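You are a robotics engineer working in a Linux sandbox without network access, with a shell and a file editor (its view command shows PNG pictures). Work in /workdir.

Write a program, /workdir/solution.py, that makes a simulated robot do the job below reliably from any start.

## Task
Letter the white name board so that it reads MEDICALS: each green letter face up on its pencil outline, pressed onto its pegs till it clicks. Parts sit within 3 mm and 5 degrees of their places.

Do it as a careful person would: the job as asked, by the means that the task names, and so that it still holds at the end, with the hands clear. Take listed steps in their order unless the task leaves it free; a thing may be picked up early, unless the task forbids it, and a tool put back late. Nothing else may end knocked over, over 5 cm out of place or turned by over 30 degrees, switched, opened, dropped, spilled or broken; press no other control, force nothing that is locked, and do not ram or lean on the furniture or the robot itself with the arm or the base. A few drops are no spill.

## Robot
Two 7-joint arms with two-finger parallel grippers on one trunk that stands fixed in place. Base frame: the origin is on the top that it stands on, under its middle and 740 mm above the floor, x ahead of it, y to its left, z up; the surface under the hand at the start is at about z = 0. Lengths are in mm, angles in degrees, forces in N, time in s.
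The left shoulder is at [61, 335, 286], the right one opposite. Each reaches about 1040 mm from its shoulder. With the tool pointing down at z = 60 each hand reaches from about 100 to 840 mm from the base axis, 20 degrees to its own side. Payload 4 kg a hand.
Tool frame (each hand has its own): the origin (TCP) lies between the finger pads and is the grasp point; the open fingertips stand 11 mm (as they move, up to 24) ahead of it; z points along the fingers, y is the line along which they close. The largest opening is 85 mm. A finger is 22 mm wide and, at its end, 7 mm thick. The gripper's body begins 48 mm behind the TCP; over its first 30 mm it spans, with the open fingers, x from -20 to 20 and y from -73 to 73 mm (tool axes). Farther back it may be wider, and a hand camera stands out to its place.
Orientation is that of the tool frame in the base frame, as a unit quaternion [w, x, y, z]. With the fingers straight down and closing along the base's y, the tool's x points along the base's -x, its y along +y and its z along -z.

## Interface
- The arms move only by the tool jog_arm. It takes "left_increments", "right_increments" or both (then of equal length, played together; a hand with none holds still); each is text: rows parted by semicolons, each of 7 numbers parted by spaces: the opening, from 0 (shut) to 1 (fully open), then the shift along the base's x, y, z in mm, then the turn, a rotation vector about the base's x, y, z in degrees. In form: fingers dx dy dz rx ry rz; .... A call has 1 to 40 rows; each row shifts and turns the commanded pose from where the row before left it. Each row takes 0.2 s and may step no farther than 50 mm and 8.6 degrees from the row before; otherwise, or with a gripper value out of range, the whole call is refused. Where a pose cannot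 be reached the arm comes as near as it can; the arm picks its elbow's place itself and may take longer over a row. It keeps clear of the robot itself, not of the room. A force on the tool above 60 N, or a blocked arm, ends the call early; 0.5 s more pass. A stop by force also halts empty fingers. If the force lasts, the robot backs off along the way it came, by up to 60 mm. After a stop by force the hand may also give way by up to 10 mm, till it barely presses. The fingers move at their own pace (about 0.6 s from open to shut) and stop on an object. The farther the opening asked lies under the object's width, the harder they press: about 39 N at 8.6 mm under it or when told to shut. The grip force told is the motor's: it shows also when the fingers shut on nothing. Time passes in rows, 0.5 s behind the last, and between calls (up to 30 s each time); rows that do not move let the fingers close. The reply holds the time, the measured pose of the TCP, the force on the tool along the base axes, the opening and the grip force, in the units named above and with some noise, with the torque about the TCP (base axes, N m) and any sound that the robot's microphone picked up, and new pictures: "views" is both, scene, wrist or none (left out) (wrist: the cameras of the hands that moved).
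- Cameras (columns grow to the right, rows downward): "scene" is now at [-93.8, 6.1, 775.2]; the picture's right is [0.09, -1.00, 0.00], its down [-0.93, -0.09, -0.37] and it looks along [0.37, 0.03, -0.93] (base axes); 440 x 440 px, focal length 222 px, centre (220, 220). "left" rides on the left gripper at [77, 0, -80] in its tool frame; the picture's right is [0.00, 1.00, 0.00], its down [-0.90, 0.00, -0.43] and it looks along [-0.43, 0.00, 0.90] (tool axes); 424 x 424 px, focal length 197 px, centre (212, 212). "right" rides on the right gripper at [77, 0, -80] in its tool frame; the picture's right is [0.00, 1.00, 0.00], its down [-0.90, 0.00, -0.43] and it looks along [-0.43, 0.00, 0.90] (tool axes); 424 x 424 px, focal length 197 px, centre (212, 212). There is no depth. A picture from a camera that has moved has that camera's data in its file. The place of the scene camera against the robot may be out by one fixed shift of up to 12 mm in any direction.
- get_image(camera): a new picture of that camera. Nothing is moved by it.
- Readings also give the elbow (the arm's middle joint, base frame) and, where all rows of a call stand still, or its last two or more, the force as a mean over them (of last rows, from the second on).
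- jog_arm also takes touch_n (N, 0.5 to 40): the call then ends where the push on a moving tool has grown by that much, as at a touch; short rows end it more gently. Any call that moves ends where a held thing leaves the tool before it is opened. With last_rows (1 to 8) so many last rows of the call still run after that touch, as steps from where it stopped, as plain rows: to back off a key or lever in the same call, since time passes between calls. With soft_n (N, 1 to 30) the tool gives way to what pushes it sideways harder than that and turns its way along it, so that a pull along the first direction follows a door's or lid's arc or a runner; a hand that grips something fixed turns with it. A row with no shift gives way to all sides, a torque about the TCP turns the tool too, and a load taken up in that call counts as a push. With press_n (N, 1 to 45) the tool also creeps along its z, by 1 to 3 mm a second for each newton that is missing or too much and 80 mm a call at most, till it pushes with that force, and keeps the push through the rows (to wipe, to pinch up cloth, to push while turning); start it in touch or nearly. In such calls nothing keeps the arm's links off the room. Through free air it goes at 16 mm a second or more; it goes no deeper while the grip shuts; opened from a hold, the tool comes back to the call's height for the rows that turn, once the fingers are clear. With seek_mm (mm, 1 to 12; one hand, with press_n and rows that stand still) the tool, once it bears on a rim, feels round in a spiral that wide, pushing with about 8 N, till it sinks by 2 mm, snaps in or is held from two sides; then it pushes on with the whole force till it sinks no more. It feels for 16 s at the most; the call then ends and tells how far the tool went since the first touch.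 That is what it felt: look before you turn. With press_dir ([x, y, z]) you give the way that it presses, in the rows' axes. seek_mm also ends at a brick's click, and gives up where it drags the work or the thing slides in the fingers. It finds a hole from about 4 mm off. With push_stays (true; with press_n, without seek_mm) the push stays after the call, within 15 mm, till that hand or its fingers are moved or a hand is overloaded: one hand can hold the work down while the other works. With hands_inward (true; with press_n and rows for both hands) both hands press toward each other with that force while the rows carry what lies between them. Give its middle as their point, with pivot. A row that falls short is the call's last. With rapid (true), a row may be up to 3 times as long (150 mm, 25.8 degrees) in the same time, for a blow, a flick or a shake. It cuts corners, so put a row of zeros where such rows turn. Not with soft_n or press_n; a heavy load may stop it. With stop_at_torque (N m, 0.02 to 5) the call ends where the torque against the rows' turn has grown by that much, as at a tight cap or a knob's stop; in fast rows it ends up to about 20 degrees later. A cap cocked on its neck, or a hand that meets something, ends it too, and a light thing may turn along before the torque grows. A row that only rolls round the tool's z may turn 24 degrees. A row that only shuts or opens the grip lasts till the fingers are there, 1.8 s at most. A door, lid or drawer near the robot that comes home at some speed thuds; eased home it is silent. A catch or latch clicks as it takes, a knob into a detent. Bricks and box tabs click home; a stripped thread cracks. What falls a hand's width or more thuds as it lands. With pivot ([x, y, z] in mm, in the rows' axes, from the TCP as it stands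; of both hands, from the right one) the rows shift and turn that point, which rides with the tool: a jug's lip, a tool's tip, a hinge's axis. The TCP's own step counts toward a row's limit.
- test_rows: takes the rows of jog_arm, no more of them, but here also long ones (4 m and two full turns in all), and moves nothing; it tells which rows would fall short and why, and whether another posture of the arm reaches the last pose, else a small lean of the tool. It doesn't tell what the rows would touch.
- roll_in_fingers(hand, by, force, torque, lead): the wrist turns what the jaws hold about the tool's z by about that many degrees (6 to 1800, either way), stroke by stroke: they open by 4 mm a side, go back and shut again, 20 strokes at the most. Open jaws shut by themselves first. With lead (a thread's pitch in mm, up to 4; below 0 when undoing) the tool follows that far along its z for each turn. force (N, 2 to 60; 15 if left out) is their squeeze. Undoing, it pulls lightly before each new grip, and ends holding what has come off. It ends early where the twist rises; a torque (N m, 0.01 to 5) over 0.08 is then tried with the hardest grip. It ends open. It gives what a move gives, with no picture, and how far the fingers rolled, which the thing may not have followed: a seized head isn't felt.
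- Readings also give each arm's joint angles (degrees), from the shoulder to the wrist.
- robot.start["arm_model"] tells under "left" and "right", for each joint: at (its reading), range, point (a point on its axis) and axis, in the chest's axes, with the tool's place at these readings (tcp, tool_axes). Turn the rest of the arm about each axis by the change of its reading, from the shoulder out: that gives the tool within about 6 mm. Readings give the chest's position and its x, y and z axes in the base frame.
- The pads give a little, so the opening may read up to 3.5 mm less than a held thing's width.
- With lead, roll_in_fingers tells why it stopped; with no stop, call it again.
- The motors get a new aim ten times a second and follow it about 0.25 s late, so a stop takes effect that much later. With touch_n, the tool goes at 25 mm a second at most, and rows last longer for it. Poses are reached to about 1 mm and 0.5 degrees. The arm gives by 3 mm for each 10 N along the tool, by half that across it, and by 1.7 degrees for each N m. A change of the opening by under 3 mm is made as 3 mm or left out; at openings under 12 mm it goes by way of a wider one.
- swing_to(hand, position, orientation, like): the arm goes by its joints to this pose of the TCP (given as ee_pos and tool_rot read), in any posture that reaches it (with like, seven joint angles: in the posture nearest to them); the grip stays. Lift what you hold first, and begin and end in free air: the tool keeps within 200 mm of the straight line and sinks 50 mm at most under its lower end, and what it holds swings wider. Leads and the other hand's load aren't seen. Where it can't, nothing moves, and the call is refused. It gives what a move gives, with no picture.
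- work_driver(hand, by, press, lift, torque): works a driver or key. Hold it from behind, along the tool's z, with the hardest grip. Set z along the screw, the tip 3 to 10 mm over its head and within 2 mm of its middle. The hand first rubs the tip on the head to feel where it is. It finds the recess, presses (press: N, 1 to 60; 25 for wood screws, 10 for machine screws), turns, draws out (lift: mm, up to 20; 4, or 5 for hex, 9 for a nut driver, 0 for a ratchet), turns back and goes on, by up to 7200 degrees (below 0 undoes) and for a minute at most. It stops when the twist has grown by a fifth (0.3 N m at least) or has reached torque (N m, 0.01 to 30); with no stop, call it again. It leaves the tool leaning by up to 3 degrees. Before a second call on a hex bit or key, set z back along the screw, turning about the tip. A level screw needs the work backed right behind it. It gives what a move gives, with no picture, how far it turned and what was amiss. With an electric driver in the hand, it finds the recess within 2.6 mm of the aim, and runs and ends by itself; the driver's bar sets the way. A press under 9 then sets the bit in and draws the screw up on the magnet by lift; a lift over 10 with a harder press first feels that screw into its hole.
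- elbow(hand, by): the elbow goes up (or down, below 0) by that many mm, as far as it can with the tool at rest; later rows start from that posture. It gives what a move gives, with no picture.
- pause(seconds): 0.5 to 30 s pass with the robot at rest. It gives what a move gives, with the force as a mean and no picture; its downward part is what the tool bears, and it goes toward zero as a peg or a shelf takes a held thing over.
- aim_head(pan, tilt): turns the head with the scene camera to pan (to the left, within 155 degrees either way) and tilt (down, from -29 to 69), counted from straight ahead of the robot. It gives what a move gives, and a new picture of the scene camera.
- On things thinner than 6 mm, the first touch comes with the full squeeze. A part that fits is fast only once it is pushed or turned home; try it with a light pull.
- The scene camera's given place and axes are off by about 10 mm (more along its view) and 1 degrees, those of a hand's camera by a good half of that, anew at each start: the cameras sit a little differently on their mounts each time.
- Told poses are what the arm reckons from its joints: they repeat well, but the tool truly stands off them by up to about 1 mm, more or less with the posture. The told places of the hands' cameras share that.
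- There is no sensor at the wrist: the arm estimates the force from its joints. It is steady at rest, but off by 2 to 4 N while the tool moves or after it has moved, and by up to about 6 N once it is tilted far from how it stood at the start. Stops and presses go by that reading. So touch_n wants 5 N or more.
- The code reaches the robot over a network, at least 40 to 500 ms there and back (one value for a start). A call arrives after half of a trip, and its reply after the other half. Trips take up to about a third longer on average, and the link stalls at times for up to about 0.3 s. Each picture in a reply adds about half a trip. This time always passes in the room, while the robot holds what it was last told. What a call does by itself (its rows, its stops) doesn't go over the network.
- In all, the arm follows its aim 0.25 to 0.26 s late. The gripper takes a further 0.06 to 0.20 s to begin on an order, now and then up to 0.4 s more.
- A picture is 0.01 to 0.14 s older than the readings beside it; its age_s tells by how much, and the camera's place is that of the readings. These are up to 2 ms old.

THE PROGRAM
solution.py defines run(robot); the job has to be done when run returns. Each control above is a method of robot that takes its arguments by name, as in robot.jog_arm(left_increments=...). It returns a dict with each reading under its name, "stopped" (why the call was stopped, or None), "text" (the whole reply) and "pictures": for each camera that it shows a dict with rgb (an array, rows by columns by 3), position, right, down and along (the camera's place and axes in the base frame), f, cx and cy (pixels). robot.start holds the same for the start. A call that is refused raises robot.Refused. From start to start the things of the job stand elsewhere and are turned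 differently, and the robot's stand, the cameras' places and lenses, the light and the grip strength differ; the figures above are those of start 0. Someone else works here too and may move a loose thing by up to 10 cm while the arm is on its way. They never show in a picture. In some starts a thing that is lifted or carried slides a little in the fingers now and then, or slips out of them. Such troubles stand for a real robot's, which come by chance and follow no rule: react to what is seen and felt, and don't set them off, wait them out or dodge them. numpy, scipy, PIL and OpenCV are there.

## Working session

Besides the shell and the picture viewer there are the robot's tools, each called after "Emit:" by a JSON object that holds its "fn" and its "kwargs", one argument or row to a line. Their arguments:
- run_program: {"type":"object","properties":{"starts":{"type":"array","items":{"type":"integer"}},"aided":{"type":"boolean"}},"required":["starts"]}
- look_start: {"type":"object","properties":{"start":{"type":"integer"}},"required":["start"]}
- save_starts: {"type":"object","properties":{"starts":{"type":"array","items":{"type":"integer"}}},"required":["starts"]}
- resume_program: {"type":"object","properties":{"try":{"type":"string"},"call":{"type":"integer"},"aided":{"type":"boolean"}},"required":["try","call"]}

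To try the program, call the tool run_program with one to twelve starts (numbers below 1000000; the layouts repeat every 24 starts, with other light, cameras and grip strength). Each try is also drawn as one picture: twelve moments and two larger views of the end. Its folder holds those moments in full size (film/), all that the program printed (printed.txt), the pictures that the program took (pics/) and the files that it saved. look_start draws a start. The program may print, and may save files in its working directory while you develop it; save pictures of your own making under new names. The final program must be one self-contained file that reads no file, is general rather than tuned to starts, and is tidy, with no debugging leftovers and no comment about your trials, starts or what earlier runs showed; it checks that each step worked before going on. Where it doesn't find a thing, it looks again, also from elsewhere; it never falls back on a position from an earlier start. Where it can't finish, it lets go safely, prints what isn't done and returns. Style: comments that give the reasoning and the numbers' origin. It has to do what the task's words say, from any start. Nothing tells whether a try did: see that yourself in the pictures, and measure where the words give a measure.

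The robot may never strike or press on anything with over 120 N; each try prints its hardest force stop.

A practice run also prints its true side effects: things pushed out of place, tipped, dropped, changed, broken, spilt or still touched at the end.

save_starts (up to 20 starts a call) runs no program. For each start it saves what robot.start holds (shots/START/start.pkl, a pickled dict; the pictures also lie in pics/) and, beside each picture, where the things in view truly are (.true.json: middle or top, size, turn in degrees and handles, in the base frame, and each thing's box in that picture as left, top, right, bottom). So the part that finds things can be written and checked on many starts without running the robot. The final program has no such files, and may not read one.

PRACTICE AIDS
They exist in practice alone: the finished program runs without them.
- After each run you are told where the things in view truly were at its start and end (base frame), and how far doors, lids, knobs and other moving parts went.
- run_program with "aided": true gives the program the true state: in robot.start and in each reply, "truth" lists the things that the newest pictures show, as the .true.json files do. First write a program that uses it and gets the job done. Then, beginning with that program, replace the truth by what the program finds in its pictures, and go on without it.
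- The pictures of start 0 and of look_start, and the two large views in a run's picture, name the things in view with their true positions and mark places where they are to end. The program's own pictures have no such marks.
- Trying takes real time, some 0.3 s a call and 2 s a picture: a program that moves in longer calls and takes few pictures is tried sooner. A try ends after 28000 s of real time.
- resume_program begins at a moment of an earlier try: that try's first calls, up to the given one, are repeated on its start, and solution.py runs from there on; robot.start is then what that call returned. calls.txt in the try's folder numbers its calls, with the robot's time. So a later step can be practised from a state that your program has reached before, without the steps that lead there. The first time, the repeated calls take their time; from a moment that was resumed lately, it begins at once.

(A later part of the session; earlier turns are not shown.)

```bash
cd /workdir; cat dev/src/c_find.py
```

```text
# ---------------------------------------------------------------- finding the board

def table_seen(view, points):
    """Where the blue table shows, among points of which it takes up a good part.

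    Cameras have a colour cast, so the table is its own measure: white and grey things are less
    blue by 0.1 at least. Nearly black or blown-out pixels have no colour to go by.
    """
    blue, grey = view.sample("blue", points), view.sample("grey", points)
    lit = (grey > 40) & (grey < 230)
    return lit & (blue > np.percentile([*blue[lit], 0], 90) - 0.08)


def guess_board(view, middle, span):
    """The board's pose to about 5 mm, within span of middle, or None.

    A model of a white board with red writing along its top, ringed by table, is tried at all
    places and headings. Whatever is dark or out of the picture counts neither for nor against.
    """
    cell, half = 5.0, 55
    steps = np.arange(-span - half * cell, span + half * cell + 1, cell)
    points = grid(middle[0] + steps, middle[1] + steps, BOARD_TOP)
    table = table_seen(view, points)
    light = view.sample("light", points)
    white = ((light > 110) & ~table).astype(np.float32) - table
    red = np.nan_to_num(np.clip(view.sample("red", points) / (light + 20) * 3 - 0.3, 0, 1))
    local = grid(*[np.arange(-half, half + 1) * cell] * 2, 0)
    best = (0.0, None)
    for heading in range(0, 360, 3):
        x, y, _ = np.moveaxis(carry(turn("z", -heading), local), -1, 0)
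        out = np.maximum(np.abs(x) - BOARD_HALF[0], np.abs(y) - BOARD_HALF[1])
        inside, ring = out < 0, (out > 0) & (out < 30)
        writing = (np.abs(x) < 137) & (y > 15) & (y < 48)
        shape = inside / inside.sum() - ring / ring.sum()
        paint = writing / writing.sum() - 2 * (inside & ~writing) / inside.sum()
        score = (cv2.matchTemplate(white, shape.astype(np.float32), cv2.TM_CCORR) / 2
                 + cv2.matchTemplate(red, paint.astype(np.float32), cv2.TM_CCORR))
        _, top, _, (column, row) = cv2.minMaxLoc(score)
        if top > best[0]:
            best = (top, shift(*points[row + half, column + half]) @ turn("z", heading))
    return best[1] if best[0] > 0.6 else None


def fit_board(view, pose, marks):
    """The board as this picture shows it, or None if its markings aren't near the given pose."""

    def near(start):
        return fit(view, start, marks, (3, 3, 2, 0.4, 0.4, 1, 0.1), (5, 3, 2))

    best = near(pose)
    if best.share_x < 0.7 or norm(step_between(pose, best.pose)[:3]) > 3:
        # Only the border is far enough from other lines for a wide search. With its ends out of
        # the picture it says nothing about the place along the board, so several are tried.
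        pose = fit(view, pose, [BAND], (8, 8, 6, 1, 1, 2, 0.01), (14, 8, 4)).pose
        best = max([best] + [near(pose @ shift(x)) for x in range(-21, 22, 7)],
                   key=lambda found: found.firm_x)
    return best.pose if best.share_x > 0.55 and best.firm_x > 20 else None


def calibrate(views, poses, marks):
    """The camera's mount and the board's pose from views of it, each with its own fitted pose.

    The board lies level at a known height. Seen from several headings and places, only the true
    mount makes it stand still. Also returns the largest disagreement in mm that is left.
    """
    traces = [[trace(view, pose, m, 2) for m in marks] for view, pose in zip(views, poses)]
    start = level(poses[0], BOARD_TOP)

    def errors(x):
        for view in views:
            view.mount = nudge(x[:6])
        board = start @ nudge((x[6], x[7], 0, 0, 0, x[8]))
        return [misses(view, board, t) for view, t in zip(views, traces)]

    spread = np.array((10, 10, 10, 2, 2, 2, 20, 20, 3), float)
    x = least_squares(lambda x: np.r_[np.concatenate(errors(x * spread)), x], np.zeros(9),
                      loss="soft_l1").x * spread
    x = solve(lambda x: np.concatenate(errors(x)), spread, x)
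    worst = max(np.percentile(np.abs(e), 80) for e in errors(x))
    return nudge(x[:6]), start @ nudge((x[6], x[7], 0, 0, 0, x[8])), worst


def level(pose, z):
    return shift(*pose[:2, 3], z) @ turn("z", bearing(pose[:, 0]))


def learn_writing(views, poses):
    """Marks on the edges of the board's red writing, which no letter ever covers."""
    cell = 0.5
    points = grid(np.arange(-200, 200, cell), np.arange(10, 56, cell), 0)
    total = weights = 1e-9
    for view, pose in zip(views, poses):
        spots = carry(pose, points)
        light = view.sample("light", spots)
        # Near views count most; fingers in the way are dark.
        weight = (light > 70) * (200 / norm(spots - view.camera[:3, 3], axis=-1)) ** 6
        total = total + weight * np.nan_to_num(view.sample("red", spots))
        weights = weights + weight
    red = cv2.GaussianBlur(total / weights, (0, 0), 1.0)
    edge = (np.percentile(red, 97) + np.percentile(red, 30)) / 2
    down, right = np.gradient(red, cell)
    slope = np.hypot(right, down) + 1e-9
    away = (red - edge) / slope
    rows, columns = np.nonzero((np.abs(away) < cell / 2) & (slope > 0.3 * edge))
    rows, columns = rows[::5], columns[::5]
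    normals = at_height(-np.stack([right, down], -1) / slope[..., None], 0)[rows, columns]
    return Marks(points[rows, columns] + normals * away[rows, columns, None], normals, "red", 0.0)


# ---------------------------------------------------------------- finding the letters

CELL = 2.0   # of the rectified pictures in which letters are read
SHAPES = [name for name in OUTLINES if name != "I"]
KEYS = [(name, heading) for name in SHAPES for heading in range(0, 360, 6)]


def stencil(name, heading):
    """A letter's face on 40 x 40 cells, with zero mean and unit length, for correlation."""
    fine = np.zeros((320, 320), np.uint8)
    rings = [carry(turn("z", heading), at_height(ring, 0))[:, :2] for ring in OUTLINES[name]]
    cv2.fillPoly(fine, [np.round(ring * 8 / CELL + 159.5).astype(np.int32) for ring in rings], 255)
    face = cv2.resize(fine, (40, 40), interpolation=cv2.INTER_AREA).ravel().astype(np.float32)
    return (face - face.mean()) / norm(face - face.mean())


STENCILS = np.array([stencil(*key) for key in KEYS])
RING = np.array([carry(turn("z", angle), (34, 0, THICK / 2)) for angle in range(0, 360, 15)])


def green_mask(view, points, board):
    """Which points of a level grid look as green as a letter."""
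    green = np.nan_to_num(view.sample("green", points))
    mask = (green > 6) & (green > 0.16 * view.sample("grey", points))
    # Yellow passes that test, and so do the board's own sides.
    mask &= view.sample("red", points) < 0
    return mask & ((off_board(board, view.onto(points, 0)) > 3) | (off_board(board, points) < -10))


def patches(mask, points):
    """The points of each patch in a grid's mask that is about as large as a letter, or a few."""
    cell = norm(points[0, 1] - points[0, 0])
    # 5 mm drops the board's border (3 mm) and keeps the letters' strokes (11 mm).
    size = int(5 / cell) + 1
    mask = cv2.morphologyEx(mask.astype(np.uint8), cv2.MORPH_OPEN, np.ones((size, size)))
    count, labels, stats, _ = cv2.connectedComponentsWithStats(mask)
    return [points[labels == k] for k in range(1, count)
            if 250 < stats[k, cv2.CC_STAT_AREA] * cell ** 2 < 9000]


def box_round(points):
    """The frame of the smallest rectangle round level points, y along it; its width and length."""
    middle, size, angle = cv2.minAreaRect(points[:, :2].astype(np.float32))
    frame = shift(*middle, points[0, 2]) @ turn("z", angle if size[0] < size[1] else angle + 90)
    return frame, min(size), max(size)


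def green_spots(view, board):
    """The middles of the green patches that a hand camera is near enough to read."""
    eye = view.camera[:3, 3]
    steps = np.arange(-330, 331, CELL)
    ahead = view.onto(eye + view.camera[:3, 2], THICK)
    points = grid(ahead[0] + steps, ahead[1] + steps, THICK)
    spots = []
    for patch in patches(green_mask(view, points, board), points):
        spots.append(patch.mean(0))
        frame, _, length = box_round(patch)
        # A long patch may be two letters that touch.
        if length > 80:
            spots += list(carry(frame, [(0, side * (length / 2 - 26), 0) for side in (-1, 1)]))
    # Beyond 450 mm a stroke is under 5 pixels wide; at a flat angle the sides hide the gaps.
    return [spot for spot in spots if norm(spot - eye) < min(450, 2 * (eye[2] - THICK))]


def off_board(board, points):
    """How far points lie outside the board's outline; below 0 inside."""
    return (np.abs(carry(inv(board), points)[..., :2]) - BOARD_HALF).max(-1)


def match_letters(view, plane):
    """For each shape its likeness and best pose, its back on a plane near that plane's origin."""
    steps = (np.arange(60) - 29.5) * CELL
    green = np.nan_to_num(view.sample("green", carry(plane, grid(steps, steps, THICK))))
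    # Faces are more than twice as green as the letters' sides.
    face = np.clip(green / max(np.percentile(green[15:45, 15:45], 93), 10), 0.3, 0.7)
    windows = np.lib.stride_tricks.sliding_window_view(face, (40, 40)).reshape(-1, 1600)
    windows = windows - windows.mean(1, keepdims=True)
    likeness = windows @ STENCILS.T / (norm(windows, axis=1, keepdims=True) + 1e-3)
    matches = []
    for name in SHAPES:
        own = likeness * [key[0] == name for key in KEYS]
        window, k = np.unravel_index(own.argmax(), own.shape)
        row, column = divmod(window, 21)
        pose = shift((column - 10) * CELL, (row - 10) * CELL) @ turn("z", KEYS[k][1])
        matches.append((own.max(), name, plane @ pose))
    return sorted(matches, key=lambda match: -match[0])


FLAT = (3, 3, 0.7, 0.3, 0.3, 4, 0.2)   # expected errors of a letter that lies on the table
ASKEW = (3, 3, 4, 6, 6, 4, 0.2)        # and of one that may lean on something


def fit_lying(view, name, pose):
    """How much of a loose letter's outline shows near a pose, and its exact pose if most does."""
    base = BOARD_TOP if pose[2, 3] > BOARD_TOP / 2 else 0.0
    flat = fit(view, pose, [FACES[name]], FLAT, (5, 3, 2, 2))
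    if flat.share < 0.85:
        askew = fit(view, pose, [FACES[name]], ASKEW, (5, 3, 2, 2))
        if askew.share > max(flat.share + 0.1, 0.75) and askew.pose[2, 3] > -5:
            return askew.share, askew.pose
    if flat.share < 0.7 or flat.pose[2, 3] < -10:
        return flat.share, None
    if flat.pose[2, 3] > base + 3.5 or lean(flat.pose) > 5:
        return flat.share, flat.pose
    # It lies flat, so its height is known better than the picture tells it.
    face = view.onto(carry(flat.pose, (0, 0, THICK)), base + THICK)
    return flat.share, shift(*face[:2], base) @ turn("z", bearing(flat.pose[:, 0]))


def find_bar(view, plane):
    """The rough frame of a bar like the I at a plane's origin, or None.

    The frame stands under the top's far edge, with x across the bar and toward the camera.
    """
    steps = np.arange(-50.0, 51)
    points = carry(plane, grid(steps, steps, 14))
    green = cv2.GaussianBlur(np.nan_to_num(view.sample("green", points)), (0, 0), 1.0)
    grey = np.nanmedian(view.sample("grey", points[15:-15, 15:-15]))
    floor = max(min(0.55 * np.median(green[47:54, 47:54]), 0.4 * grey), 4)
    labels = cv2.connectedComponents((green > floor).astype(np.uint8))[1]
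    if not labels[50, 50]:
        return None
    cells = grid(steps, steps, 0)[labels == labels[50, 50]]
    bar, width, length = box_round(cells)
    if not (48 < length < 72 and 10 < width < 38 and len(cells) > 0.78 * width * length):
        return None
    bar = plane @ bar
    if carry(inv(bar), view.camera[:3, 3])[0] < 0:
        bar = bar @ turn("z", 180)
    eye = carry(inv(bar), view.camera[:3, 3] - (0, 0, 14))
    slant = np.abs(eye[:2]) / eye[2]
    if width > 22 + THICK * slant[0] or length > 60 + THICK * slant[1]:
        return None
    # The edges far from the camera are those of the top; the near ones may belong to the sides.
    return bar @ shift(-width / 2, np.sign(eye[1]) * (27.5 - length / 2))


def bar_section(view, bar):
    """The width of the bar's top, which is the I's face or one of its sides, and where it begins."""
    starts = np.arange(-8, 8, 0.25)

    def step(layer, x, z):
        before, after = (view.sample(layer, carry(bar, grid(starts + x + side, np.arange(-20, 21), z)))
                         for side in (-0.7, 0.7))
        return np.nan_to_num(after - before).mean(0)

    def edge(x, z, greener):
        """The logarithm lets a faint edge between top and side count beside the strong outer ones."""
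        green = step("green", x, z)
        green = np.clip(greener * green, 0, None) if greener else np.abs(green)
        return np.log(np.abs(step("luma", x, z)) + 2 * green + 3)

    options = []
    for wide, high in ((BAR_WIDE, THICK), (THICK, BAR_WIDE)):
        score = edge(0, high, 1) + edge(wide, high, 0) + edge(wide, 0, -1)
        options.append((score.max(), wide, starts[score.argmax()]))
    log("section", round(options[0][0] - options[1][0], 2))
    return max(options)[1:]


def shows_holes(view, name, pose):
    """Whether the two peg holes show, with the letter in this pose."""
    steps, dark = np.arange(-7, 7.1, 0.5), 0
    for x, y in HOLES[name]:
        luma = view.sample("luma", carry(pose, grid(x + steps, y + steps, 0)))
        luma = cv2.blur(np.nan_to_num(luma), (5, 5))
        # Shade may fall across a letter, so a spot is compared with those 4.5 mm (9 cells) from it.
        beside = np.min([luma[:-18, 9:-9], luma[18:, 9:-9], luma[9:-9, :-18], luma[9:-9, 18:]], 0)
        dark += (beside - luma[9:-9, 9:-9]) / (beside + 10) / 2
    log("holes", name, round(dark.max(), 2))
    # Holes are darker by a third at least; grain makes up to 0.07.
    return dark.max() > 0.14


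def read_bar(view, plane, former):
    """The pose of the I, on whichever side it lies, if the patch at the plane's origin is a bar.

    Where the picture can't tell to which side the face of a lying I looks, a former pose decides.
    """
    bar = find_bar(view, plane)
    if bar is None:
        return None
    wide, start = bar_section(view, bar)
    middle = bar @ shift(start + wide / 2)
    if wide == BAR_WIDE:
        down = middle @ FACE_DOWN
        return down if shows_holes(view, "I", down) else fit_lying(view, "I", middle)[1]
    toward, away = middle @ LYING, middle @ turn("z", 180) @ LYING
    eye = carry(inv(middle), view.camera[:3, 3])
    if shows_holes(view, "I", away):
        return away
    # The near side has to be some 6 pixels high for its holes to show for certain.
    certain = BAR_WIDE * (eye[0] - THICK / 2) / (eye @ eye) * view.focal > 6
    return toward if certain or former is None or former[:3, 2] @ bar[:3, 0] > 0 else away


def read_patch(view, plane, former):
    """The name and pose of the letter that lies on a plane at its origin, or twice None."""
    pose = read_bar(view, plane, former)
    if pose is not None:
        return "I", pose
    # With glare on it an E can look like an L, so the outlines decide among the likeliest three.
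    fits = [(*fit_lying(view, name, pose), name)
            for likeness, name, pose in match_letters(view, plane)[:3] if likeness > 0.5]
    _, pose, name = max(fits, key=lambda found: found[0], default=(0, None, None))
    if pose is None:
        return None, None
    down = pose @ FACE_DOWN @ turn("z", 180 if name in "EDC" else 0)
    if name.islower() or (name in HOLES and shows_holes(view, name, down)):
        return name.upper(), down
    return name, pose


def read_letters(view, board, seated, known):
    """The poses of the loose letters that a hand camera's picture shows well."""
    # Letters that are accounted for are blanked, or one that has fallen against them would merge.
    view, found = view.without(seated), {}
    for spot in green_spots(view, board):
        # A letter that has slipped from the fingers may lie on the board, askew on its pegs.
        raised = view.onto(spot, BOARD_TOP + THICK)
        planes = [shift(*spot[:2], 0)] if off_board(board, spot) > 0 else []
        if off_board(board, raised) < 15:
            planes.append(shift(*raised[:2], BOARD_TOP))
        for plane in planes:
            name, pose = read_patch(view, plane, known.get("I"))
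            # A part of a letter can pass for another letter, so a ring round it has to show.
            if name and name not in seated and view.clear(middle_of(pose) + RING).all():
                found[name] = pose
                view = view.without({name: pose})
                break
    return found


def middle_of(pose):
    return carry(pose, (0, 0, THICK / 2))


def face_apart(one, other):
    """The distance between the middles of a letter's face in two poses."""
    return norm(carry(one, (0, 0, THICK)) - carry(other, (0, 0, THICK)))


def lies_at(view, name, place):
    """Whether a picture shows a letter within 2 mm and 3 degrees of its place on the board."""
    # One picture tells little about depth and lean, so they are taken to be right unless it objects.
    found = fit(view, place, [FACES[name]], (0.5, 0.5, 0.3, 0.1, 0.1, 0.7, 0.2), (3, 2))
    log("lies", name, round(found.share, 2), step_between(place, found.pose))
    return (found.share > 0.7 and face_apart(place, found.pose) < 2
            and norm(step_between(place, found.pose)[3:]) < 3)


def find_hold(view, name, tool, hold, seated):
    """The tool's pose in the frame of the letter that it holds, or None if that has slid far."""
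    letter = tool @ inv(hold)
    points, normals = FACES[name][:2]
    x, y, _ = np.abs(carry(inv(hold), points)).T
    # The pads give, and hide 0.7 mm of the edges that they touch.
    pinched = (x < 12) & (y > y[x < 12].max(initial=0) - 0.8)
    points = points - 0.7 * normals * pinched[:, None]
    # An edge shows against the letter's own side, but not against the face of another letter.
    own = view.covered({name: letter}, np.linspace(0, THICK, 9))
    view.layers["behind"] = view.covered(seated, [THICK]) * (1 - own)
    shows = view.sample("behind", carry(letter, points + 2 * normals)[None])[0] == 0
    # In this frame the pads let the letter slide along x and z, and turn about y.
    frame = shift(*hold[:2, 3]) @ turn("z", bearing(hold[:, 1]) + 90)
    marks = Marks(carry(inv(frame), points[shows]), normals[shows] @ frame[:3, :3], "green", 0.0)
    if shows.sum() < 20:
        return None
    found = fit(view, letter @ frame, [marks], (2, 1, 1.5, 0.7, 2, 1.5, 0.3), (5, 3, 3, 2, 2), True)
    log("hand", name, "%.2f %.2f %.2f" % (found.share, found.share_x, shows.mean()), step_between(np.eye(4), inv(letter @ frame) @ found.pose))
    # Less evidence will do where the letter is found as it was expected.
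    needed = 0.7 if norm(step_between(letter @ frame, found.pose)) < 2 else 0.83
    return frame @ inv(found.pose) @ tool if found.share > needed and found.share_x > 0.8 else None


# ---------------------------------------------------------------- the room

class Room:
    """A map of where any picture has shown bare table, and of the distances to everything else."""

    CELL = 10.0
    POINTS = grid(np.arange(-200, 1300, CELL), np.arange(-1000, 1200, CELL), 0)

    def __init__(self):
        self.seen = np.zeros(self.POINTS.shape[:2], np.uint8)
        self.certain = self.seen.copy()   # table even if the camera's told pose is off
        self.maps = {}

    def distances(self, mask):
        return self.CELL * cv2.distanceTransform(mask, cv2.DIST_L2, 5)

    def note(self, view, board):
        eye = view.camera[:3, 3]
        far = norm(self.POINTS - eye, axis=-1)
        shown = table_seen(view, self.POINTS) & (far < 2.3 * eye[2])
        if view.on_hand:
            # The fingers, in the lower half of the picture, have a blue sheen.
            shown &= view.pixels(self.POINTS)[..., 1] < view.centre[1]
        shown = cv2.medianBlur(shown.astype(np.uint8), 3)
        self.seen |= shown
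        self.certain |= self.distances(shown) > view.doubt * far ** 2 / eye[2]
        # Only the largest piece is the table; a window may be blue as well.
        _, labels, stats, _ = cv2.connectedComponentsWithStats(self.seen, connectivity=4)
        bare = (labels == 1 + np.argmax([*stats[1:, cv2.CC_STAT_AREA], 0])).astype(np.uint8)
        if not (bare & self.certain).any():
            return
        table = cv2.fillConvexPoly(0 * bare, cv2.convexHull(cv2.findNonZero(bare & self.certain)), 1)
        # The small things on the table are under 50 mm high. What is over 170 mm across both ways,
        # other than the board, may be a wall or stand tall.
        taken = 1 - bare
        if board is not None:
            taken[off_board(board, self.POINTS) < 25] = 0
        tall = cv2.morphologyEx(taken, cv2.MORPH_OPEN, np.ones((17, 17)))
        for name, free in (("low", bare & self.certain), ("tall", table & ~tall), ("edge", table)):
            self.maps[name] = self.distances(free) - self.distances(1 - free)

    def vacate(self, point):
        """A letter has been taken from here, so the table that it hid is bare."""
        for mask in (self.seen, self.certain):
            mask[norm((self.POINTS - point)[..., :2], axis=-1) < 45] = 1

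    def gap(self, name, points):
        """Distance to the nearest "low" thing, "tall" thing or table "edge"; below 0 beyond it."""
        where = np.round((np.asarray(points)[..., :2] - self.POINTS[0, 0, :2]) / self.CELL)
        where = np.clip(where.astype(int), 0, np.subtract(self.seen.shape[::-1], 1))
        return self.maps[name][where[..., 1], where[..., 0]]
```

```bash
cd /workdir; cat dev/src/d_arm.py dev/src/e_grips.py
```

```text
# ---------------------------------------------------------------- the arms

class Trouble(Exception):
    """A step didn't work; the job lets go safely, looks again and plans anew."""


SHOULDER = np.array([60.0, 330.0, 286.0])   # the left one; the right arm is the mirror image
UPPER_ARM, FOREARM, HAND = 420.8, 314.4, 309.5   # from the arm model; HAND is wrist to TCP
EYE, SIGHT = np.array([77.0, 0, -80]), np.array([-0.43, 0, 0.903])   # hand camera, in tool axes
FULL_OPENING = 85.0
TRAVEL_HEIGHT = 95.0   # of the TCP: the fingertips and a held letter then clear 50 mm high things
# Balls that fill the hand, in tool axes with their radii: knuckles, camera, body and wrist.
BALLS = np.array([(0, 50, -58, 23), (0, -50, -58, 23), (75, 30, -90, 20), (75, -30, -90, 20),
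                  (0, 0, -120, 42), (0, 0, -200, 46), (0, 0, -305, 50)], float)
# The two arms' feet and the mast, as upright columns: x, y, radius, height.
COLUMNS = np.array([(60, 330, 52, 350), (60, -330, 52, 350), (0, 0, 40, 800)], float)


def ramp(value, fine, bad):
    """A cost that is 0 up to fine, 1 at bad, and grows on with the square."""
    return np.clip((value - fine) / (bad - fine), 0, None) ** 2


def tip_ahead(opening):
    """How far the fingertips stand ahead of the TCP: 24 mm when shut, 11 mm when fully open."""
    return 24 - 13 * (opening / FULL_OPENING) ** 2.8


class Link:
    """The calls to the robot, with a note of the sounds that their replies report."""

    def __init__(self, robot):
        self.robot = robot
        self.clicked = self.popped = False

    def call(self, control, **arguments):
        reply = getattr(self.robot, control)(**arguments)
        heard = str(reply.get("heard"))
        self.clicked |= "snap" in heard or "click" in heard
        self.popped |= "pop" in heard
        return reply


class Arm:
    def __init__(self, link, hand, room):
        self.link, self.hand, self.room = link, hand, room
        self.mirror = np.array([1.0, 1.0 if hand == "left" else -1.0, 1.0])
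        self.shoulder = SHOULDER * self.mirror
        self.reply = link.robot.start
        # Each move ends about 0.4 mm off, anew, so steps are reckoned from the commanded pose.
        self.aimed = self.pose
        self.opening = FULL_OPENING
        self.mount = None   # of its camera, till that is calibrated
        self.overview = None   # its picture from the parking place
        self.parked = False
        self.shunned = []   # poses at which something went wrong, each with a cost

    @property
    def pose(self):
        pose = shift(*self.reply[self.hand + "_ee_pos"])
        pose[:3, :3] = Rotation.from_quat(np.roll(self.reply[self.hand + "_tool_rot"], -1)).as_matrix()
        return pose

    @property
    def calibrated(self):
        return self.mount is not None

    @property
    def width(self):
        return self.reply[self.hand + "_grip_width"]

    @property
    def push(self):
        """The upward force on the tool."""
        return self.reply[self.hand + "_contact_force"][2]

    def forward(self, q):
        """The tool's pose at these joint angles."""
        flip = np.diag([*self.mirror, 1.0])
        return (flip @ shift(*SHOULDER) @ turn("z", -q[0]) @ turn("y", q[1]) @ shift(z=UPPER_ARM)
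                @ turn("z", q[2]) @ turn("y", q[3]) @ shift(z=FOREARM) @ turn("z", q[4])
                @ turn("y", q[5]) @ shift(z=HAND) @ turn("z", q[6] + 180) @ flip)

    def joints(self, pose):
        """The joint angles for a pose with the elbow straight up, or None if out of reach.

        An elbow over the line from shoulder to wrist stays away from the walls and the mast.
        """
        x_axis, _, z_axis, tcp = pose[:3].T * self.mirror
        wrist = tcp - HAND * z_axis - SHOULDER
        span = norm(wrist)
        if not UPPER_ARM - FOREARM < span < UPPER_ARM + FOREARM:
            return None
        at_shoulder = np.arccos((UPPER_ARM ** 2 + span ** 2 - FOREARM ** 2) / (2 * UPPER_ARM * span))
        at_wrist = np.arccos((FOREARM ** 2 + span ** 2 - UPPER_ARM ** 2) / (2 * FOREARM * span))
        q1 = -bearing(wrist)
        q2 = np.degrees(np.arccos(wrist[2] / span) - at_shoulder)
        q4 = np.degrees(at_shoulder + at_wrist)
        forearm = (turn("z", -q1) @ turn("y", q2 + q4))[:3, :3]
        q5, q6 = bearing(z_axis @ forearm), np.degrees(np.arccos(np.clip(z_axis @ forearm[:, 2], -1, 1)))
        if abs(q5) > 100:
            q5, q6 = wrap(q5 + 180), -q6
        q7 = bearing(-x_axis @ forearm @ (turn("z", q5) @ turn("y", q6))[:3, :3])
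        return np.array([q1, q2, 0.0, q4, q5, q6, q7])

    def crowding(self, pose):
        """The cost of the hand's nearness to the robot's own parts and to things in the room."""
        centres, radii = carry(pose, BALLS[:, :3]), BALLS[:, 3]
        bottoms = centres[:, 2] - radii
        apart = norm(centres[:, None, :2] - COLUMNS[:, :2], axis=-1) - radii[:, None] - COLUMNS[:, 2]
        own = np.maximum(apart, bottoms[:, None] - COLUMNS[:, 3]).min()
        if own < 5 or bottoms.min() < 10:
            return np.inf
        tall = np.where(bottoms < 300, self.room.gap("tall", centres), self.room.gap("edge", centres))
        low = np.where(bottoms < 50, self.room.gap("low", centres) - radii, np.inf)
        # Touching a wall costs more than any detour; but the map may have gaps, so it isn't ruled out.
        return (ramp(own, 40, 10) + min(ramp((tall - radii).min(), 24, 15), 30)
                + min(ramp(low.min(), 10, -15), 3))

    def strain(self, pose):
        """How awkward a pose is for this arm: about 0 if easy, some units if tight, or infinite."""
        q = self.joints(pose)
        # The limits are 175 for the turning joints, 145 for the elbow and 117 for the wrist's bend.
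        if q is None or abs(q[0]) > 150 or not 14 < q[3] < 143 or abs(q[5]) > 112 or abs(q[6]) > 162:
            return np.inf
        across = -pose[1, 3] * self.mirror[1]
        # A trace of 2.95 is a turn of 13 degrees between two poses.
        again = sum(cost for other, cost in self.shunned if norm((other - pose)[:2, 3]) < 30
                    and (other * pose)[:3, :3].sum() > 2.95)
        return (ramp(abs(q[6]), 60, 150) + ramp(q[3], 128, 141) + ramp(q[3], 45, 20)
                + ramp(abs(q[4]), 30, 90) + ramp(across, 0, 200) + self.crowding(pose) + again)

    def shun(self, pose, cost):
        """Make poses like this one dearer, so that the next attempt is apt to go another way."""
        self.shunned.append((pose, cost))

    def jog(self, rows, **options):
        """Play rows of shifts and turns. Returns why the move was stopped, if it was."""
        text = ";".join(" ".join(f"{value:.3f}" for value in (self.opening / FULL_OPENING, *row))
                        for row in rows)
        self.reply = self.link.call("jog_arm", **{self.hand + "_increments": text}, **options)
        self.parked = False
        step = nudge(np.sum(rows, 0))
        self.aimed = self.aimed.copy()
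        self.aimed[:3, :3] = step[:3, :3] @ self.aimed[:3, :3]
        self.aimed[:3, 3] += step[:3, 3]
        if self.reply["stopped"] or "press_n" in options:
            self.aimed = self.pose
        return self.reply["stopped"]

    def go(self, target, pace=25.0, **options):
        """Go straight to a pose, at pace mm a row."""
        step = step_between(self.aimed, target)
        count = int(np.clip(np.ceil(max(norm(step[:3]) / pace, norm(step[3:]) / 6)), 1, 39))
        return self.jog([step / count] * count + [np.zeros(6)], **options)

    def reach(self, target, pace=25.0, **options):
        stopped = self.go(target, pace, **options)
        missed = step_between(self.pose, target)
        if stopped or norm(missed[:3]) > 4 or norm(missed[3:]) > 3:
            self.fall_short(target, 3)

    def fall_short(self, target, cost):
        self.aimed = self.pose
        # A move also ends where a held letter slips out, which isn't the place's fault.
        if "left the tool" in str(self.reply["stopped"]):
            raise Trouble(f"the {self.hand} hand lost its letter")
        self.shun(target, cost)
        raise Trouble(f"the {self.hand} hand didn't get where it was sent")

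    def rise(self, height=TRAVEL_HEIGHT):
        # A move ends early where a held letter slips out, so one may not do.
        for _ in range(3):
            if self.pose[2, 3] < height - 5:
                self.go(shift(z=height - self.pose[2, 3]) @ self.pose, pace=15)
                self.aimed = self.aimed if abs(self.pose[2, 3] - height) < 5 else self.pose

    def fingers(self, opening):
        self.opening = float(np.clip(opening, 0, FULL_OPENING))
        self.jog(np.zeros((4, 6)))

    def press(self):
        """Push down till the click, then take the push off. Returns the force that it came to.

        A step adds about 5 N. Push fits take 30 N at most, and the last millimetre of the way; if
        the tool sinks farther, the letter slides in the fingers.
        """
        floor = self.pose[2, 3] - 2.5
        for _ in range(12):
            if self.link.clicked or self.push > 40 or self.pose[2, 3] < floor:
                break
            self.jog([(0, 0, -1, 0, 0, 0)] * 2 + [np.zeros(6)] * 2)
            log("   press", round(self.pose[2, 3] - floor - 2.5, 1), self.reply[self.hand + "_contact_force"], self.link.clicked)
        hardest = self.push
        self.go(self.pose, pace=5)
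        return hardest

    def swing_cost(self, start, end):
        """The worst of a swing, in which all joints turn evenly from one set of angles to another."""
        poses = [self.forward(start + part * (end - start)) for part in np.linspace(0, 1, 9)]
        path = np.array([pose[:3, 3] for pose in poses])
        # The robot takes another way if the tool would sink by 50 mm or bow out by 200 mm.
        floor = max(min(path[0, 2], path[-1, 2]) - 30, TRAVEL_HEIGHT - 10)
        bow = norm(path - np.linspace(path[0], path[-1], 9), axis=1).max()
        return (max(map(self.crowding, poses[1:-1])) + ramp(floor - path[1:-1, 2].min(), 0, 10)
                + ramp(bow, 150, 190))

    def swing(self, joints, target):
        """Go by the joints to a pose in free air. Tells whether the robot took the order."""
        try:
            self.reply = self.link.call(
                "swing_to", hand=self.hand, position=target[:3, 3].tolist(), like=joints.tolist(),
                orientation=np.roll(Rotation.from_matrix(target[:3, :3]).as_quat(), 1).tolist())
        except self.link.robot.Refused:
            return False
        self.parked, self.aimed = False, target
        return True

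    def travel(self, target):
        """Swing to a pose, by way of roomier postures if the direct path is tight or refused."""
        goal = self.joints(target)
        if goal is None:
            raise Trouble(f"the {self.hand} arm doesn't reach there")
        self.rise()
        for left in (3, 2, 1, 0):
            here = np.array(self.reply[self.hand + "_joint angles"])
            direct = self.swing_cost(here, goal)
            fine = max(self.crowding(self.pose), self.crowding(target)) + 0.3 + 2 * (not left)
            detour, stop = (0, None) if direct < fine else self.halfway(here, goal)
            if stop is not None: log("via", self.hand, round(direct, 2), round(detour, 2), round(fine, 2), stop - (here + goal) / 2)
            if direct < max(fine, detour + 0.2) and self.swing(goal, target):
                if self.reply["stopped"]:
                    break
                return
            if stop is None:
                stop = self.halfway(here, goal)[1]
            if not left or not self.swing(stop, self.forward(stop)) or self.reply["stopped"]:
                break
        self.fall_short(target, 8)

    def halfway(self, start, end):
        """The roomiest posture about halfway between two others, and the cost of going by it."""
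        options = []
        for around, back, bend in itertools.product((0, -20, 20), (0, -6, -12, -24), (0, -20, 20)):
            # The wrist's bend makes up for shoulder and elbow, so that the hand keeps its lean.
            change = np.array((around, back, 0, bend, 0, -back - bend, 0))
            q = (start + end) / 2 + change
            if 10 < q[3] < 143 and abs(q[5]) < 112:
                cost = max(self.swing_cost(start, q), self.swing_cost(q, end),
                           self.crowding(self.forward(q)))
                options.append((cost + norm(change) / 150, q))
        return min(options, key=lambda option: option[0])

    def park(self):
        """High up and straight ahead of the shoulder, or as near to that as is over the table.

        The tilt lets the camera see out to the table's far edge.
        """
        if not self.parked:
            poses = [shift(*self.shoulder[:2]) @ turn("z", around) @ shift(360, 0, 470)
                     @ pointing(0, 12) for around in sorted(range(-60, 61, 5), key=abs)]
            self.travel(max(poses, key=lambda pose: min(self.room.gap("edge", pose[:3, 3]), 130)))
            self.parked = True

    def look(self):
        return View(self.link.call("get_image", camera=self.hand), self.hand, self.mount)


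# ---------------------------------------------------------------- grips

# The point of a letter between the pads, the camera's heading there, the width between the pads,
# and the cost of pressing the letter home in this grip (infinite: only fit for moving it about).
Grip = namedtuple("Grip", "x y heading width pressing")

# Across its height a letter is gripped where its top and bottom edges face each other, as near
# as can be to the middle between its two pegs. The fingers then stay out of the row of letters.
GRIP_X = {"M": 18, "E": -2, "D": -7, "I": 0, "C": 2.5, "A": -9, "L": -9, "S": 0}


def grips_of(name):
    grips = [Grip(GRIP_X[name], 0, heading, 54, 2 if name == "M" else 0) for heading in (0, 180)]
    if name == "M":
        # Its notches leave only the stems to grip that way, far from the middle. By its sides it
        # is held squarely, but a finger then needs the room that the E will take.
        grips += [Grip(0, 0, heading, 52, 0) for heading in (90, 270)]
    for heading in range(15, 180, 15):
        u, v, _ = carry(turn("z", -heading), FACES[name].points).T
        for middle in sorted(range(-12, 13, 2), key=abs):
            under, beside = np.abs(u - middle) < 8, np.abs(u - middle) < 18
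            low, high = v[beside].min(), v[beside].max()
            touches = u[under & (v < low + 0.5)], u[under & (v > high - 0.5)]
            # The two pads have to touch nearly opposite each other, or the letter twists out.
            if all(map(len, touches)) and max(map(min, touches)) - min(map(max, touches)) < 7:
                x, y, _ = carry(turn("z", heading), (middle, (low + high) / 2, 0))
                grips += [Grip(x, y, heading + flip, high - low, np.inf) for flip in (0, 180)]
                break
    return grips


GRIPS = {name: grips_of(name) for name in WORD}
# The camera keeps 30 mm off the table down to a tilt of -38, the gripper's body up to 62.
PRESS_TILTS = (0, 10, 20, -10, -20)
TILTS = PRESS_TILTS + (-30, -38, 32, 44, 54, 62)
SLACK = 11.0   # by which the fingers are opened wider than a letter
PRESS_OPENING = 35.0


def hold_for(grip, tilt, clearance):
    """The tool's pose in a letter's frame, with its fingertips that far above the letter's back."""
    sin, cos = np.sin(np.radians(tilt)), np.cos(np.radians(tilt))
    # A finger is 22 mm wide; tilted, it meets the letter with a corner that lies ahead of the TCP.
    height = clearance + tip_ahead(grip.width) * cos + 11 * abs(sin)
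    return (shift(grip.x, grip.y, height) @ turn("z", grip.heading) @ shift(-9 * sin)
            @ pointing(0, tilt))


def grips_at_rest(name, rolls):
    """A letter's grips as seen from above, when it is that many quarter turns from face up."""
    if rolls == 1:
        # By its ends. On its edge, a letter other than the I is 35 to 61 mm long.
        return [Grip(0, 0, heading, 54 if name == "I" else 62, np.inf) for heading in (0, 180)]
    if rolls == 2:
        return [grip._replace(x=-grip.x, heading=180 - grip.heading) for grip in GRIPS[name]]
    return GRIPS[name]


# A letter on its side is gripped at a tilt of -30 and set down, a quarter turn later, at 60.
# The TCP lies where a corner of the fingertips stays 2 mm above the table both times.
ROLL_HOLD = shift(-18.6, 0, 21.7) @ pointing(0, 60)
# A letter that lies face down is gripped at -38 and let go just over the table at 84, as low as
# the gripper's body allows. It is then 32 degrees past upright, and tips onto its back.
TIPPING = shift(z=42) @ pointing(0, 84)


def turnings(name, rolls):
    """The ways to turn a letter face up: the grip, the hold, and its pose when it is let go."""
    if rolls == 1:
        yield grips_at_rest(name, 1)[0], ROLL_HOLD, UPRIGHT
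    if rolls == 2:
        for grip in grips_at_rest(name, 2):
            hold = inv(FACE_DOWN) @ hold_for(grip, -38, 3.0)
            yield grip, hold, TIPPING @ inv(hold)


# Seat is the letter's place on the board, or None if it is to be set down, in the resting pose.
Plan = namedtuple("Plan", "cost arm name grip hold seat resting")


def seats_of(name):
    """A letter's place in the board's frame; the I and the S are the same upside down."""
    return [place_of(name) @ turn("z", flip) for flip in ((0, 180) if name in "IS" else (0,))]
```

```bash
cd /workdir; sed -n 1,330p dev/src/f_job.py
```

```text
# ---------------------------------------------------------------- the job

class Job:
    def __init__(self, robot):
        self.robot, self.link = robot, Link(robot)
        self.room = Room()
        self.arms = [Arm(self.link, hand, self.room) for hand in ("left", "right")]
        self.working = None      # the arm in use; the other one is parked
        self.holding = None      # the plan by which it holds a letter
        self.setbacks = 0        # troubles since it took that letter
        self.board = None
        self.lost = True         # the board has to be searched for
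        self.writing = []
        self.loose = {}          # poses of the letters that have been read and are still to place
        self.seated = set()      # letters seen on their pegs
        self.pressed = set()     # letters that have been pressed home
        self.inspected = False   # all places have been looked at since the board was last touched
        self.leads = []          # places that may be worth a look
        self.surveys = 0

    @property
    def missing(self):
        return [name for name in WORD if name not in self.seated]

    @property
    def unread(self):
        return [name for name in self.missing if name not in self.loose]

    @property
    def undone(self):
        return [name for name in WORD if name not in self.seated & self.pressed]

    @property
    def seated_poses(self):
        return {name: self.board @ place_of(name) for name in self.seated}

    # ------------------------------------------------------------ looking

    def survey(self):
        """Take the arms out of the way; find the board and all green patches from above."""
        if self.surveys == 0:
            for camera in self.robot.start["pictures"]:
                self.room.note(View(self.robot.start, camera), None)
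        self.surveys += 1
        for arm in self.arms:
            arm.park()
        pan, tilt = self.robot.start["head pan, tilt"]
        # Later surveys turn the head as well, in case something lies outside the first picture.
        from_head = [View(self.link.call("aim_head", pan=pan + aside, tilt=tilt), "scene")
                     for aside in ((0,) if self.surveys == 1 else (-30, 30, 0))][::-1]
        # The parked hands see what their arms hide from the head.
        for arm in self.arms:
            arm.overview = arm.look()
        for view in from_head:
            guess = guess_board(view, (450, 100), 650) if self.lost else None
            if guess is not None:
                self.board, self.lost = guess, False
        if self.lost:
            raise Trouble("the board isn't in sight")
        points = grid(np.arange(0, 1200, 4.0), np.arange(-900, 1100, 4.0), 10)
        self.leads = []
        for view in from_head + [arm.overview for arm in self.arms]:
            self.room.note(view, self.board)
            for patch in patches(green_mask(view, points, self.board), points):
                point = patch.mean(0)
                if off_board(self.board, point) > 0 and all(norm(point - lead) > 40 for lead in self.leads):
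                    self.leads.append(point)
        self.leads = [lead for lead in self.leads if self.room.gap("edge", lead) > 0]
        if self.surveys > 1:
            # From afar, a letter that has fallen on the board can't be told from the seated ones.
            self.leads += list(carry(self.board, [(x, 0, 0) for x in (-150, 0, 150)]))
        log("leads", np.round(self.leads)[:, :2].tolist())

    def aim(self, arms, point, distance, aside=0):
        """Have one of these arms look at a point from a distance; returns the picture.

        The camera is turned by about aside from where it is with the wrist in mid range.
        """
        options = []
        # Straight down, glare whitens the letters: hence no tilts near the camera's own 25.
        for arm, turned, tilt, farther in itertools.product(
                arms, range(-150, 151, 30), (0, -15, 12, 50, 65), (0, 90)):
            pose = pointing(bearing(point - arm.shoulder) + turned, tilt)
            pose[:3, 3] = point - pose[:3, :3] @ (EYE + (distance + farther) * SIGHT)
            cost = (arm.strain(pose) + abs(turned - aside) / 60 + abs(tilt) / 50 + farther / 30
                    + self.change_cost(arm))
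            if np.isfinite(cost) and arm.crowding(pose) < 1:
                options.append((cost, arm, pose))
        if not options:
            raise Trouble("no hand camera gets there")
        _, arm, pose = min(options, key=lambda option: option[0])
        if len(arms) > 1:
            self.engage(arm)
        arm.travel(pose)
        if arm.width < FULL_OPENING - 5:
            arm.fingers(FULL_OPENING)
        return arm.look()

    def change_cost(self, arm):
        return 0 if arm is self.working else 0.6 if arm.calibrated else 1.0

    def engage(self, arm):
        """Make this arm the working one, with its camera calibrated."""
        for other in self.arms:
            if other is not arm:
                other.park()
        self.working = arm
        if arm.calibrated:
            return
        views, poses = [], []
        # Headings well apart show the camera's offset, places well apart its turn.
        for x, distance, aside in ((0, 320, 0), (-110, 220, 70), (110, 220, -70)):
            views.append(self.aim([arm], carry(self.board, (x, 0, 0)), distance, aside))
            poses.append(self.see_board(views[-1]))
            if poses[-1] is None:
                arm.shun(arm.pose, 2)
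                self.lose_board()
        writing = self.writing or [learn_writing(views, poses)]
        mount, board, worst = calibrate(views, poses, self.board_marks())
        log("calibrated", arm.hand, step_between(np.eye(4), mount), step_between(np.eye(4), board), worst)
        if worst > 0.8:
            raise Trouble("the views of the board disagree")
        arm.mount = arm.overview.mount = mount
        self.board, self.writing = board, writing
        self.room.note(arm.overview, board)
        for view in views:
            self.note(view)

    def lose_board(self):
        """Have the board found anew, first from the head and then from each hand."""
        self.lost = True
        for arm in self.arms:
            arm.mount = None
        raise Trouble("the hand camera doesn't find the board")

    def board_marks(self):
        return [BAND] + self.writing + [PENCIL[name] for name in self.missing]

    def see_board(self, view):
        """The board's pose in this picture, or None. It lies loose, so it is followed all along."""
        pose = fit_board(view, self.board, self.board_marks())
        if pose is None:
            guess = guess_board(view, self.board[:2, 3], 130)
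            pose = None if guess is None else fit_board(view, guess, self.board_marks())
        log("board" if pose is not None and norm(step_between(self.board, pose)[:3]) < 5 else "BOARD", None if pose is None else step_between(self.board, pose))
        if pose is not None:
            self.board = level(pose, BOARD_TOP)
        return pose

    def note(self, view):
        """Take in what a hand camera's picture shows; returns the loose letters read in it."""
        self.room.note(view, self.board)
        letters = read_letters(view, self.board, self.seated_poses, self.loose)
        log("read", {name: (pose[:3, 3].round(1).tolist(), round(lean(pose))) for name, pose in letters.items()})
        for name, pose in letters.items():
            # What was read before at this place, or as this letter elsewhere, was wrong or has moved.
            for other, former in list(self.loose.items()):
                if other not in letters and face_apart(pose, former) < 20:
                    del self.loose[other]
            if name in self.loose:
                self.leads.append(self.loose[name][:3, 3])
            self.leads = [lead for lead in self.leads if norm(lead[:2] - pose[:2, 3]) > 40]
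            # A letter that has clicked isn't pulled at for a few mm, which a picture may be off by.
            if name in self.pressed and face_apart(pose, self.board @ place_of(name)) < 6:
                self.seated.add(name)
                self.loose.pop(name, None)
            else:
                self.pressed.discard(name)
                self.loose[name] = pose
        return letters

    def check_seats(self, view, names):
        """Note which of these letters the picture shows on their pegs."""
        board = self.see_board(view)
        for name in names:
            self.seated.discard(name)
            if board is not None and lies_at(view, name, board @ place_of(name)):
                self.seated.add(name)
                self.loose.pop(name, None)

    def verify(self, view, names):
        """Check on letters that ought to be seated; one that isn't seen there is searched for."""
        self.check_seats(view, names)
        self.leads += [carry(self.board @ place_of(name), (0, 0, 0))
                       for name in names if name not in self.seated]

    def look_at(self, arms, point, aside):
        view = self.aim(arms, point, 250, aside)
        if off_board(self.board, point) < 50:
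            self.check_seats(view, self.missing)
        self.note(view)
        return view

    def look_around(self, arms, point, aside=0):
        """Look at a place, and more closely at anything green near it that wasn't there before."""
        view = self.look_at(arms, point, aside)
        for spot in green_spots(view.without({**self.seated_poses, **self.loose}), self.board):
            new = off_board(self.board, spot) < 25 or self.room.gap("low", spot) > 0
            if new and self.unread and norm(spot - point) < 150:
                return self.size_up(spot)

    def size_up(self, spot):
        """Look at a patch from three sides. If it stays unread, it is a letter that stands on edge.

        What is green from all sides, at the level on which it stands, is its footprint.
        """
        steps, unread = np.arange(-70.0, 71), self.unread
        points = grid(spot[0] + steps, spot[1] + steps, BOARD_TOP * (off_board(self.board, spot) < 0))
        foot = True
        for aside in (-110, 0, 110):
            view = self.look_at([self.working], spot, aside)
            if self.unread != unread:
                return
            foot &= green_mask(view.without({**self.seated_poses, **self.loose}, [0]), points, self.board)
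        for patch in patches(foot, points):
            frame, width, length = box_round(patch)
            log("footprint", frame[:3, 3], bearing(frame[:, 0]), width, length)
            # Which letter it is, and to which side it faces, shows once it has been laid flat.
            if width < 32 and 30 < length < 70:
                self.loose[unread[0]] = frame @ LYING

    def search(self):
        """Look at the likeliest place for a letter that hasn't been read yet."""
        if not self.leads:
            return self.survey()
        self.leads.sort(key=lambda lead: off_board(self.board, lead))
        # Each survey's looks come from another side than those of the one before.
        self.look_around(self.arms, self.leads.pop(0), (-120, 0, 60, -60, 120)[self.surveys % 5])

    # ------------------------------------------------------------ planning

    def obstacles(self, name):
        """Points on the edges of the board and of all other known letters."""
        poses = {other: pose for other, pose in self.loose.items() if other != name}
        poses.update(self.seated_poses)
        return np.concatenate([carry(self.board, RIM)]
                              + [carry(pose, FACES[other].points[::2] - (0, 0, below))
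                                 for other, pose in poses.items() for below in (0, THICK)])

    def pick_cost(self, arm, grip, tool, obstacles):
        """The cost of closing the fingers at this tool pose."""
        x, y, z = carry(inv(tool), obstacles).T
        # An open finger, 22 mm wide and up to 12 mm thick, with 3 mm to spare all round.
        beside = np.abs(np.abs(y) - (grip.width + SLACK + 12) / 2) < 9
        blocked = (beside & (np.abs(x) < 14) & (z < tip_ahead(grip.width) + 1)).any()
        return arm.strain(tool) + 20 * blocked

    def seating_plans(self, name, clearance):
        """The ways to hold a letter on its place, with their costs there."""
        grips = [grip for grip in GRIPS[name] if np.isfinite(grip.pressing)
                 and (grip.heading % 180 == 0 or "E" not in self.seated)]
        for arm, grip, tilt, seat in itertools.product(self.arms, grips, PRESS_TILTS, seats_of(name)):
            hold = hold_for(grip, tilt, clearance)
            cost = grip.pressing + abs(tilt) / 10 + arm.strain(self.board @ seat @ hold)
            if np.isfinite(cost):
                yield Plan(cost + self.change_cost(arm), arm, name, grip, hold, seat, UPRIGHT)

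    def direct_plans(self, name, pose):
        """The ways to take a letter from a pose straight to its place."""
        obstacles = self.obstacles(name)
        for plan in self.seating_plans(name, self.clearance(pose)):
            picking = self.pick_cost(plan.arm, plan.grip, pose @ plan.hold, obstacles)
            yield plan._replace(cost=plan.cost + picking)

    def clearance(self, pose):
        """How far the fingertips stay above a letter's back: on the board they clear the pegs."""
        return 3.0 if pose[2, 3] < 8 else np.clip(BOARD_TOP + PEG_HIGH + 1.5 - pose[2, 3], 3, 8.5)

    def relay_plans(self, name, pose):
        """The ways to pick a letter up in order to set it down elsewhere on the table."""
        obstacles, rolls = self.obstacles(name), rolls_needed(pose)
        rest = RESTS[rolls]
        clearance = self.clearance(pose @ inv(rest))
        holds = [(grip, inv(rest) @ hold_for(grip, tilt, clearance), rest,
                  4 + abs(tilt) / 20 + 0.5 * np.isinf(grip.pressing) + 1.5 * (rolls > 0))
                 for grip in grips_at_rest(name, rolls) for tilt in TILTS]
        # Turning it over beats moving it as it lies, but takes room and a bare table.
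        if clearance <= 3:
            holds += [(*turning, 0) for turning in turnings(name, rolls)]
        for arm, (grip, hold, resting, cost) in itertools.product(self.arms, holds):
            cost += self.pick_cost(arm, grip, pose @ hold, obstacles) + self.change_cost(arm)
            yield Plan(cost, arm, name, grip, hold, None, resting)

    def best_plan(self, name):
        pose = self.loose[name]
        # The I's lean doesn't show in its outline; it is known only while it lies on the table.
        direct = not rolls_needed(pose) and (name != "I" or pose[2, 3] < 4)
        plans = list(self.direct_plans(name, pose)) if direct else []
        if not any(plan.cost < 4 for plan in plans):
            plans += self.relay_plans(name, pose)
        return min(plans, key=lambda plan: plan.cost)

    def best_spot(self, plan, shunned):
        """A free place on the table for the held letter, from which its next move is easy."""
        arm, resting = plan.arm, plan.resting
        taken = np.concatenate([self.obstacles(plan.name), np.reshape(self.leads + shunned, (-1, 3))])
        spots = grid(np.arange(150, 800, 25.0), np.arange(-600, 800, 25.0), 0).reshape(-1, 3)
        free = np.minimum(self.room.gap("low", spots),
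                          norm(spots[:, None, :2] - taken[::3, :2], axis=-1).min(1))
        out = norm((spots - arm.shoulder)[:, :2], axis=1)
        # A letter with the open fingers round it takes up 45 mm to each side.
        costs = (ramp(free, 85, 60) + 9 * (free < 50) + 50 * (off_board(self.board, spots) < 40)
                 + ramp(np.abs(out - 520), 80, 200) + norm(spots - arm.pose[:3, 3], axis=1) / 500)
        onward = [(self.change_cost(other), other, hold) for other in self.arms
                  for _, hold, _ in turnings(plan.name, rolls_needed(resting))]
        if resting is UPRIGHT:
            onward = [(then.cost, then.arm, then.hold) for then in self.seating_plans(plan.name, 3.0)]
        onward = sorted(onward, key=lambda option: option[0])[:4]
        options = []
        for k, heading in itertools.product(np.argsort(costs)[:80:2], range(0, 360, 20)):
            pose = shift(*spots[k]) @ turn("z", heading) @ resting
            cost = costs[k] + arm.strain(pose @ plan.hold)
            if np.isfinite(cost):
                then = [extra + other.strain(pose @ hold) for extra, other, hold in onward]
                options.append((cost + min(then + [20]), pose))
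        if not options:
            raise Trouble("there is no spot to set a letter down")
        return min(options, key=lambda option: option[0])[1]

    # ------------------------------------------------------------ handling

    def fetch(self, plan):
        """Pick a letter up. Tells whether it did; if the letter lies elsewhere, it is to plan anew."""
        arm, name = plan.arm, plan.name
        planned = self.loose[name]
        arm.travel(shift(z=72) @ planned @ plan.hold)
        arm.fingers(plan.grip.width + SLACK)
        view = arm.look()
```

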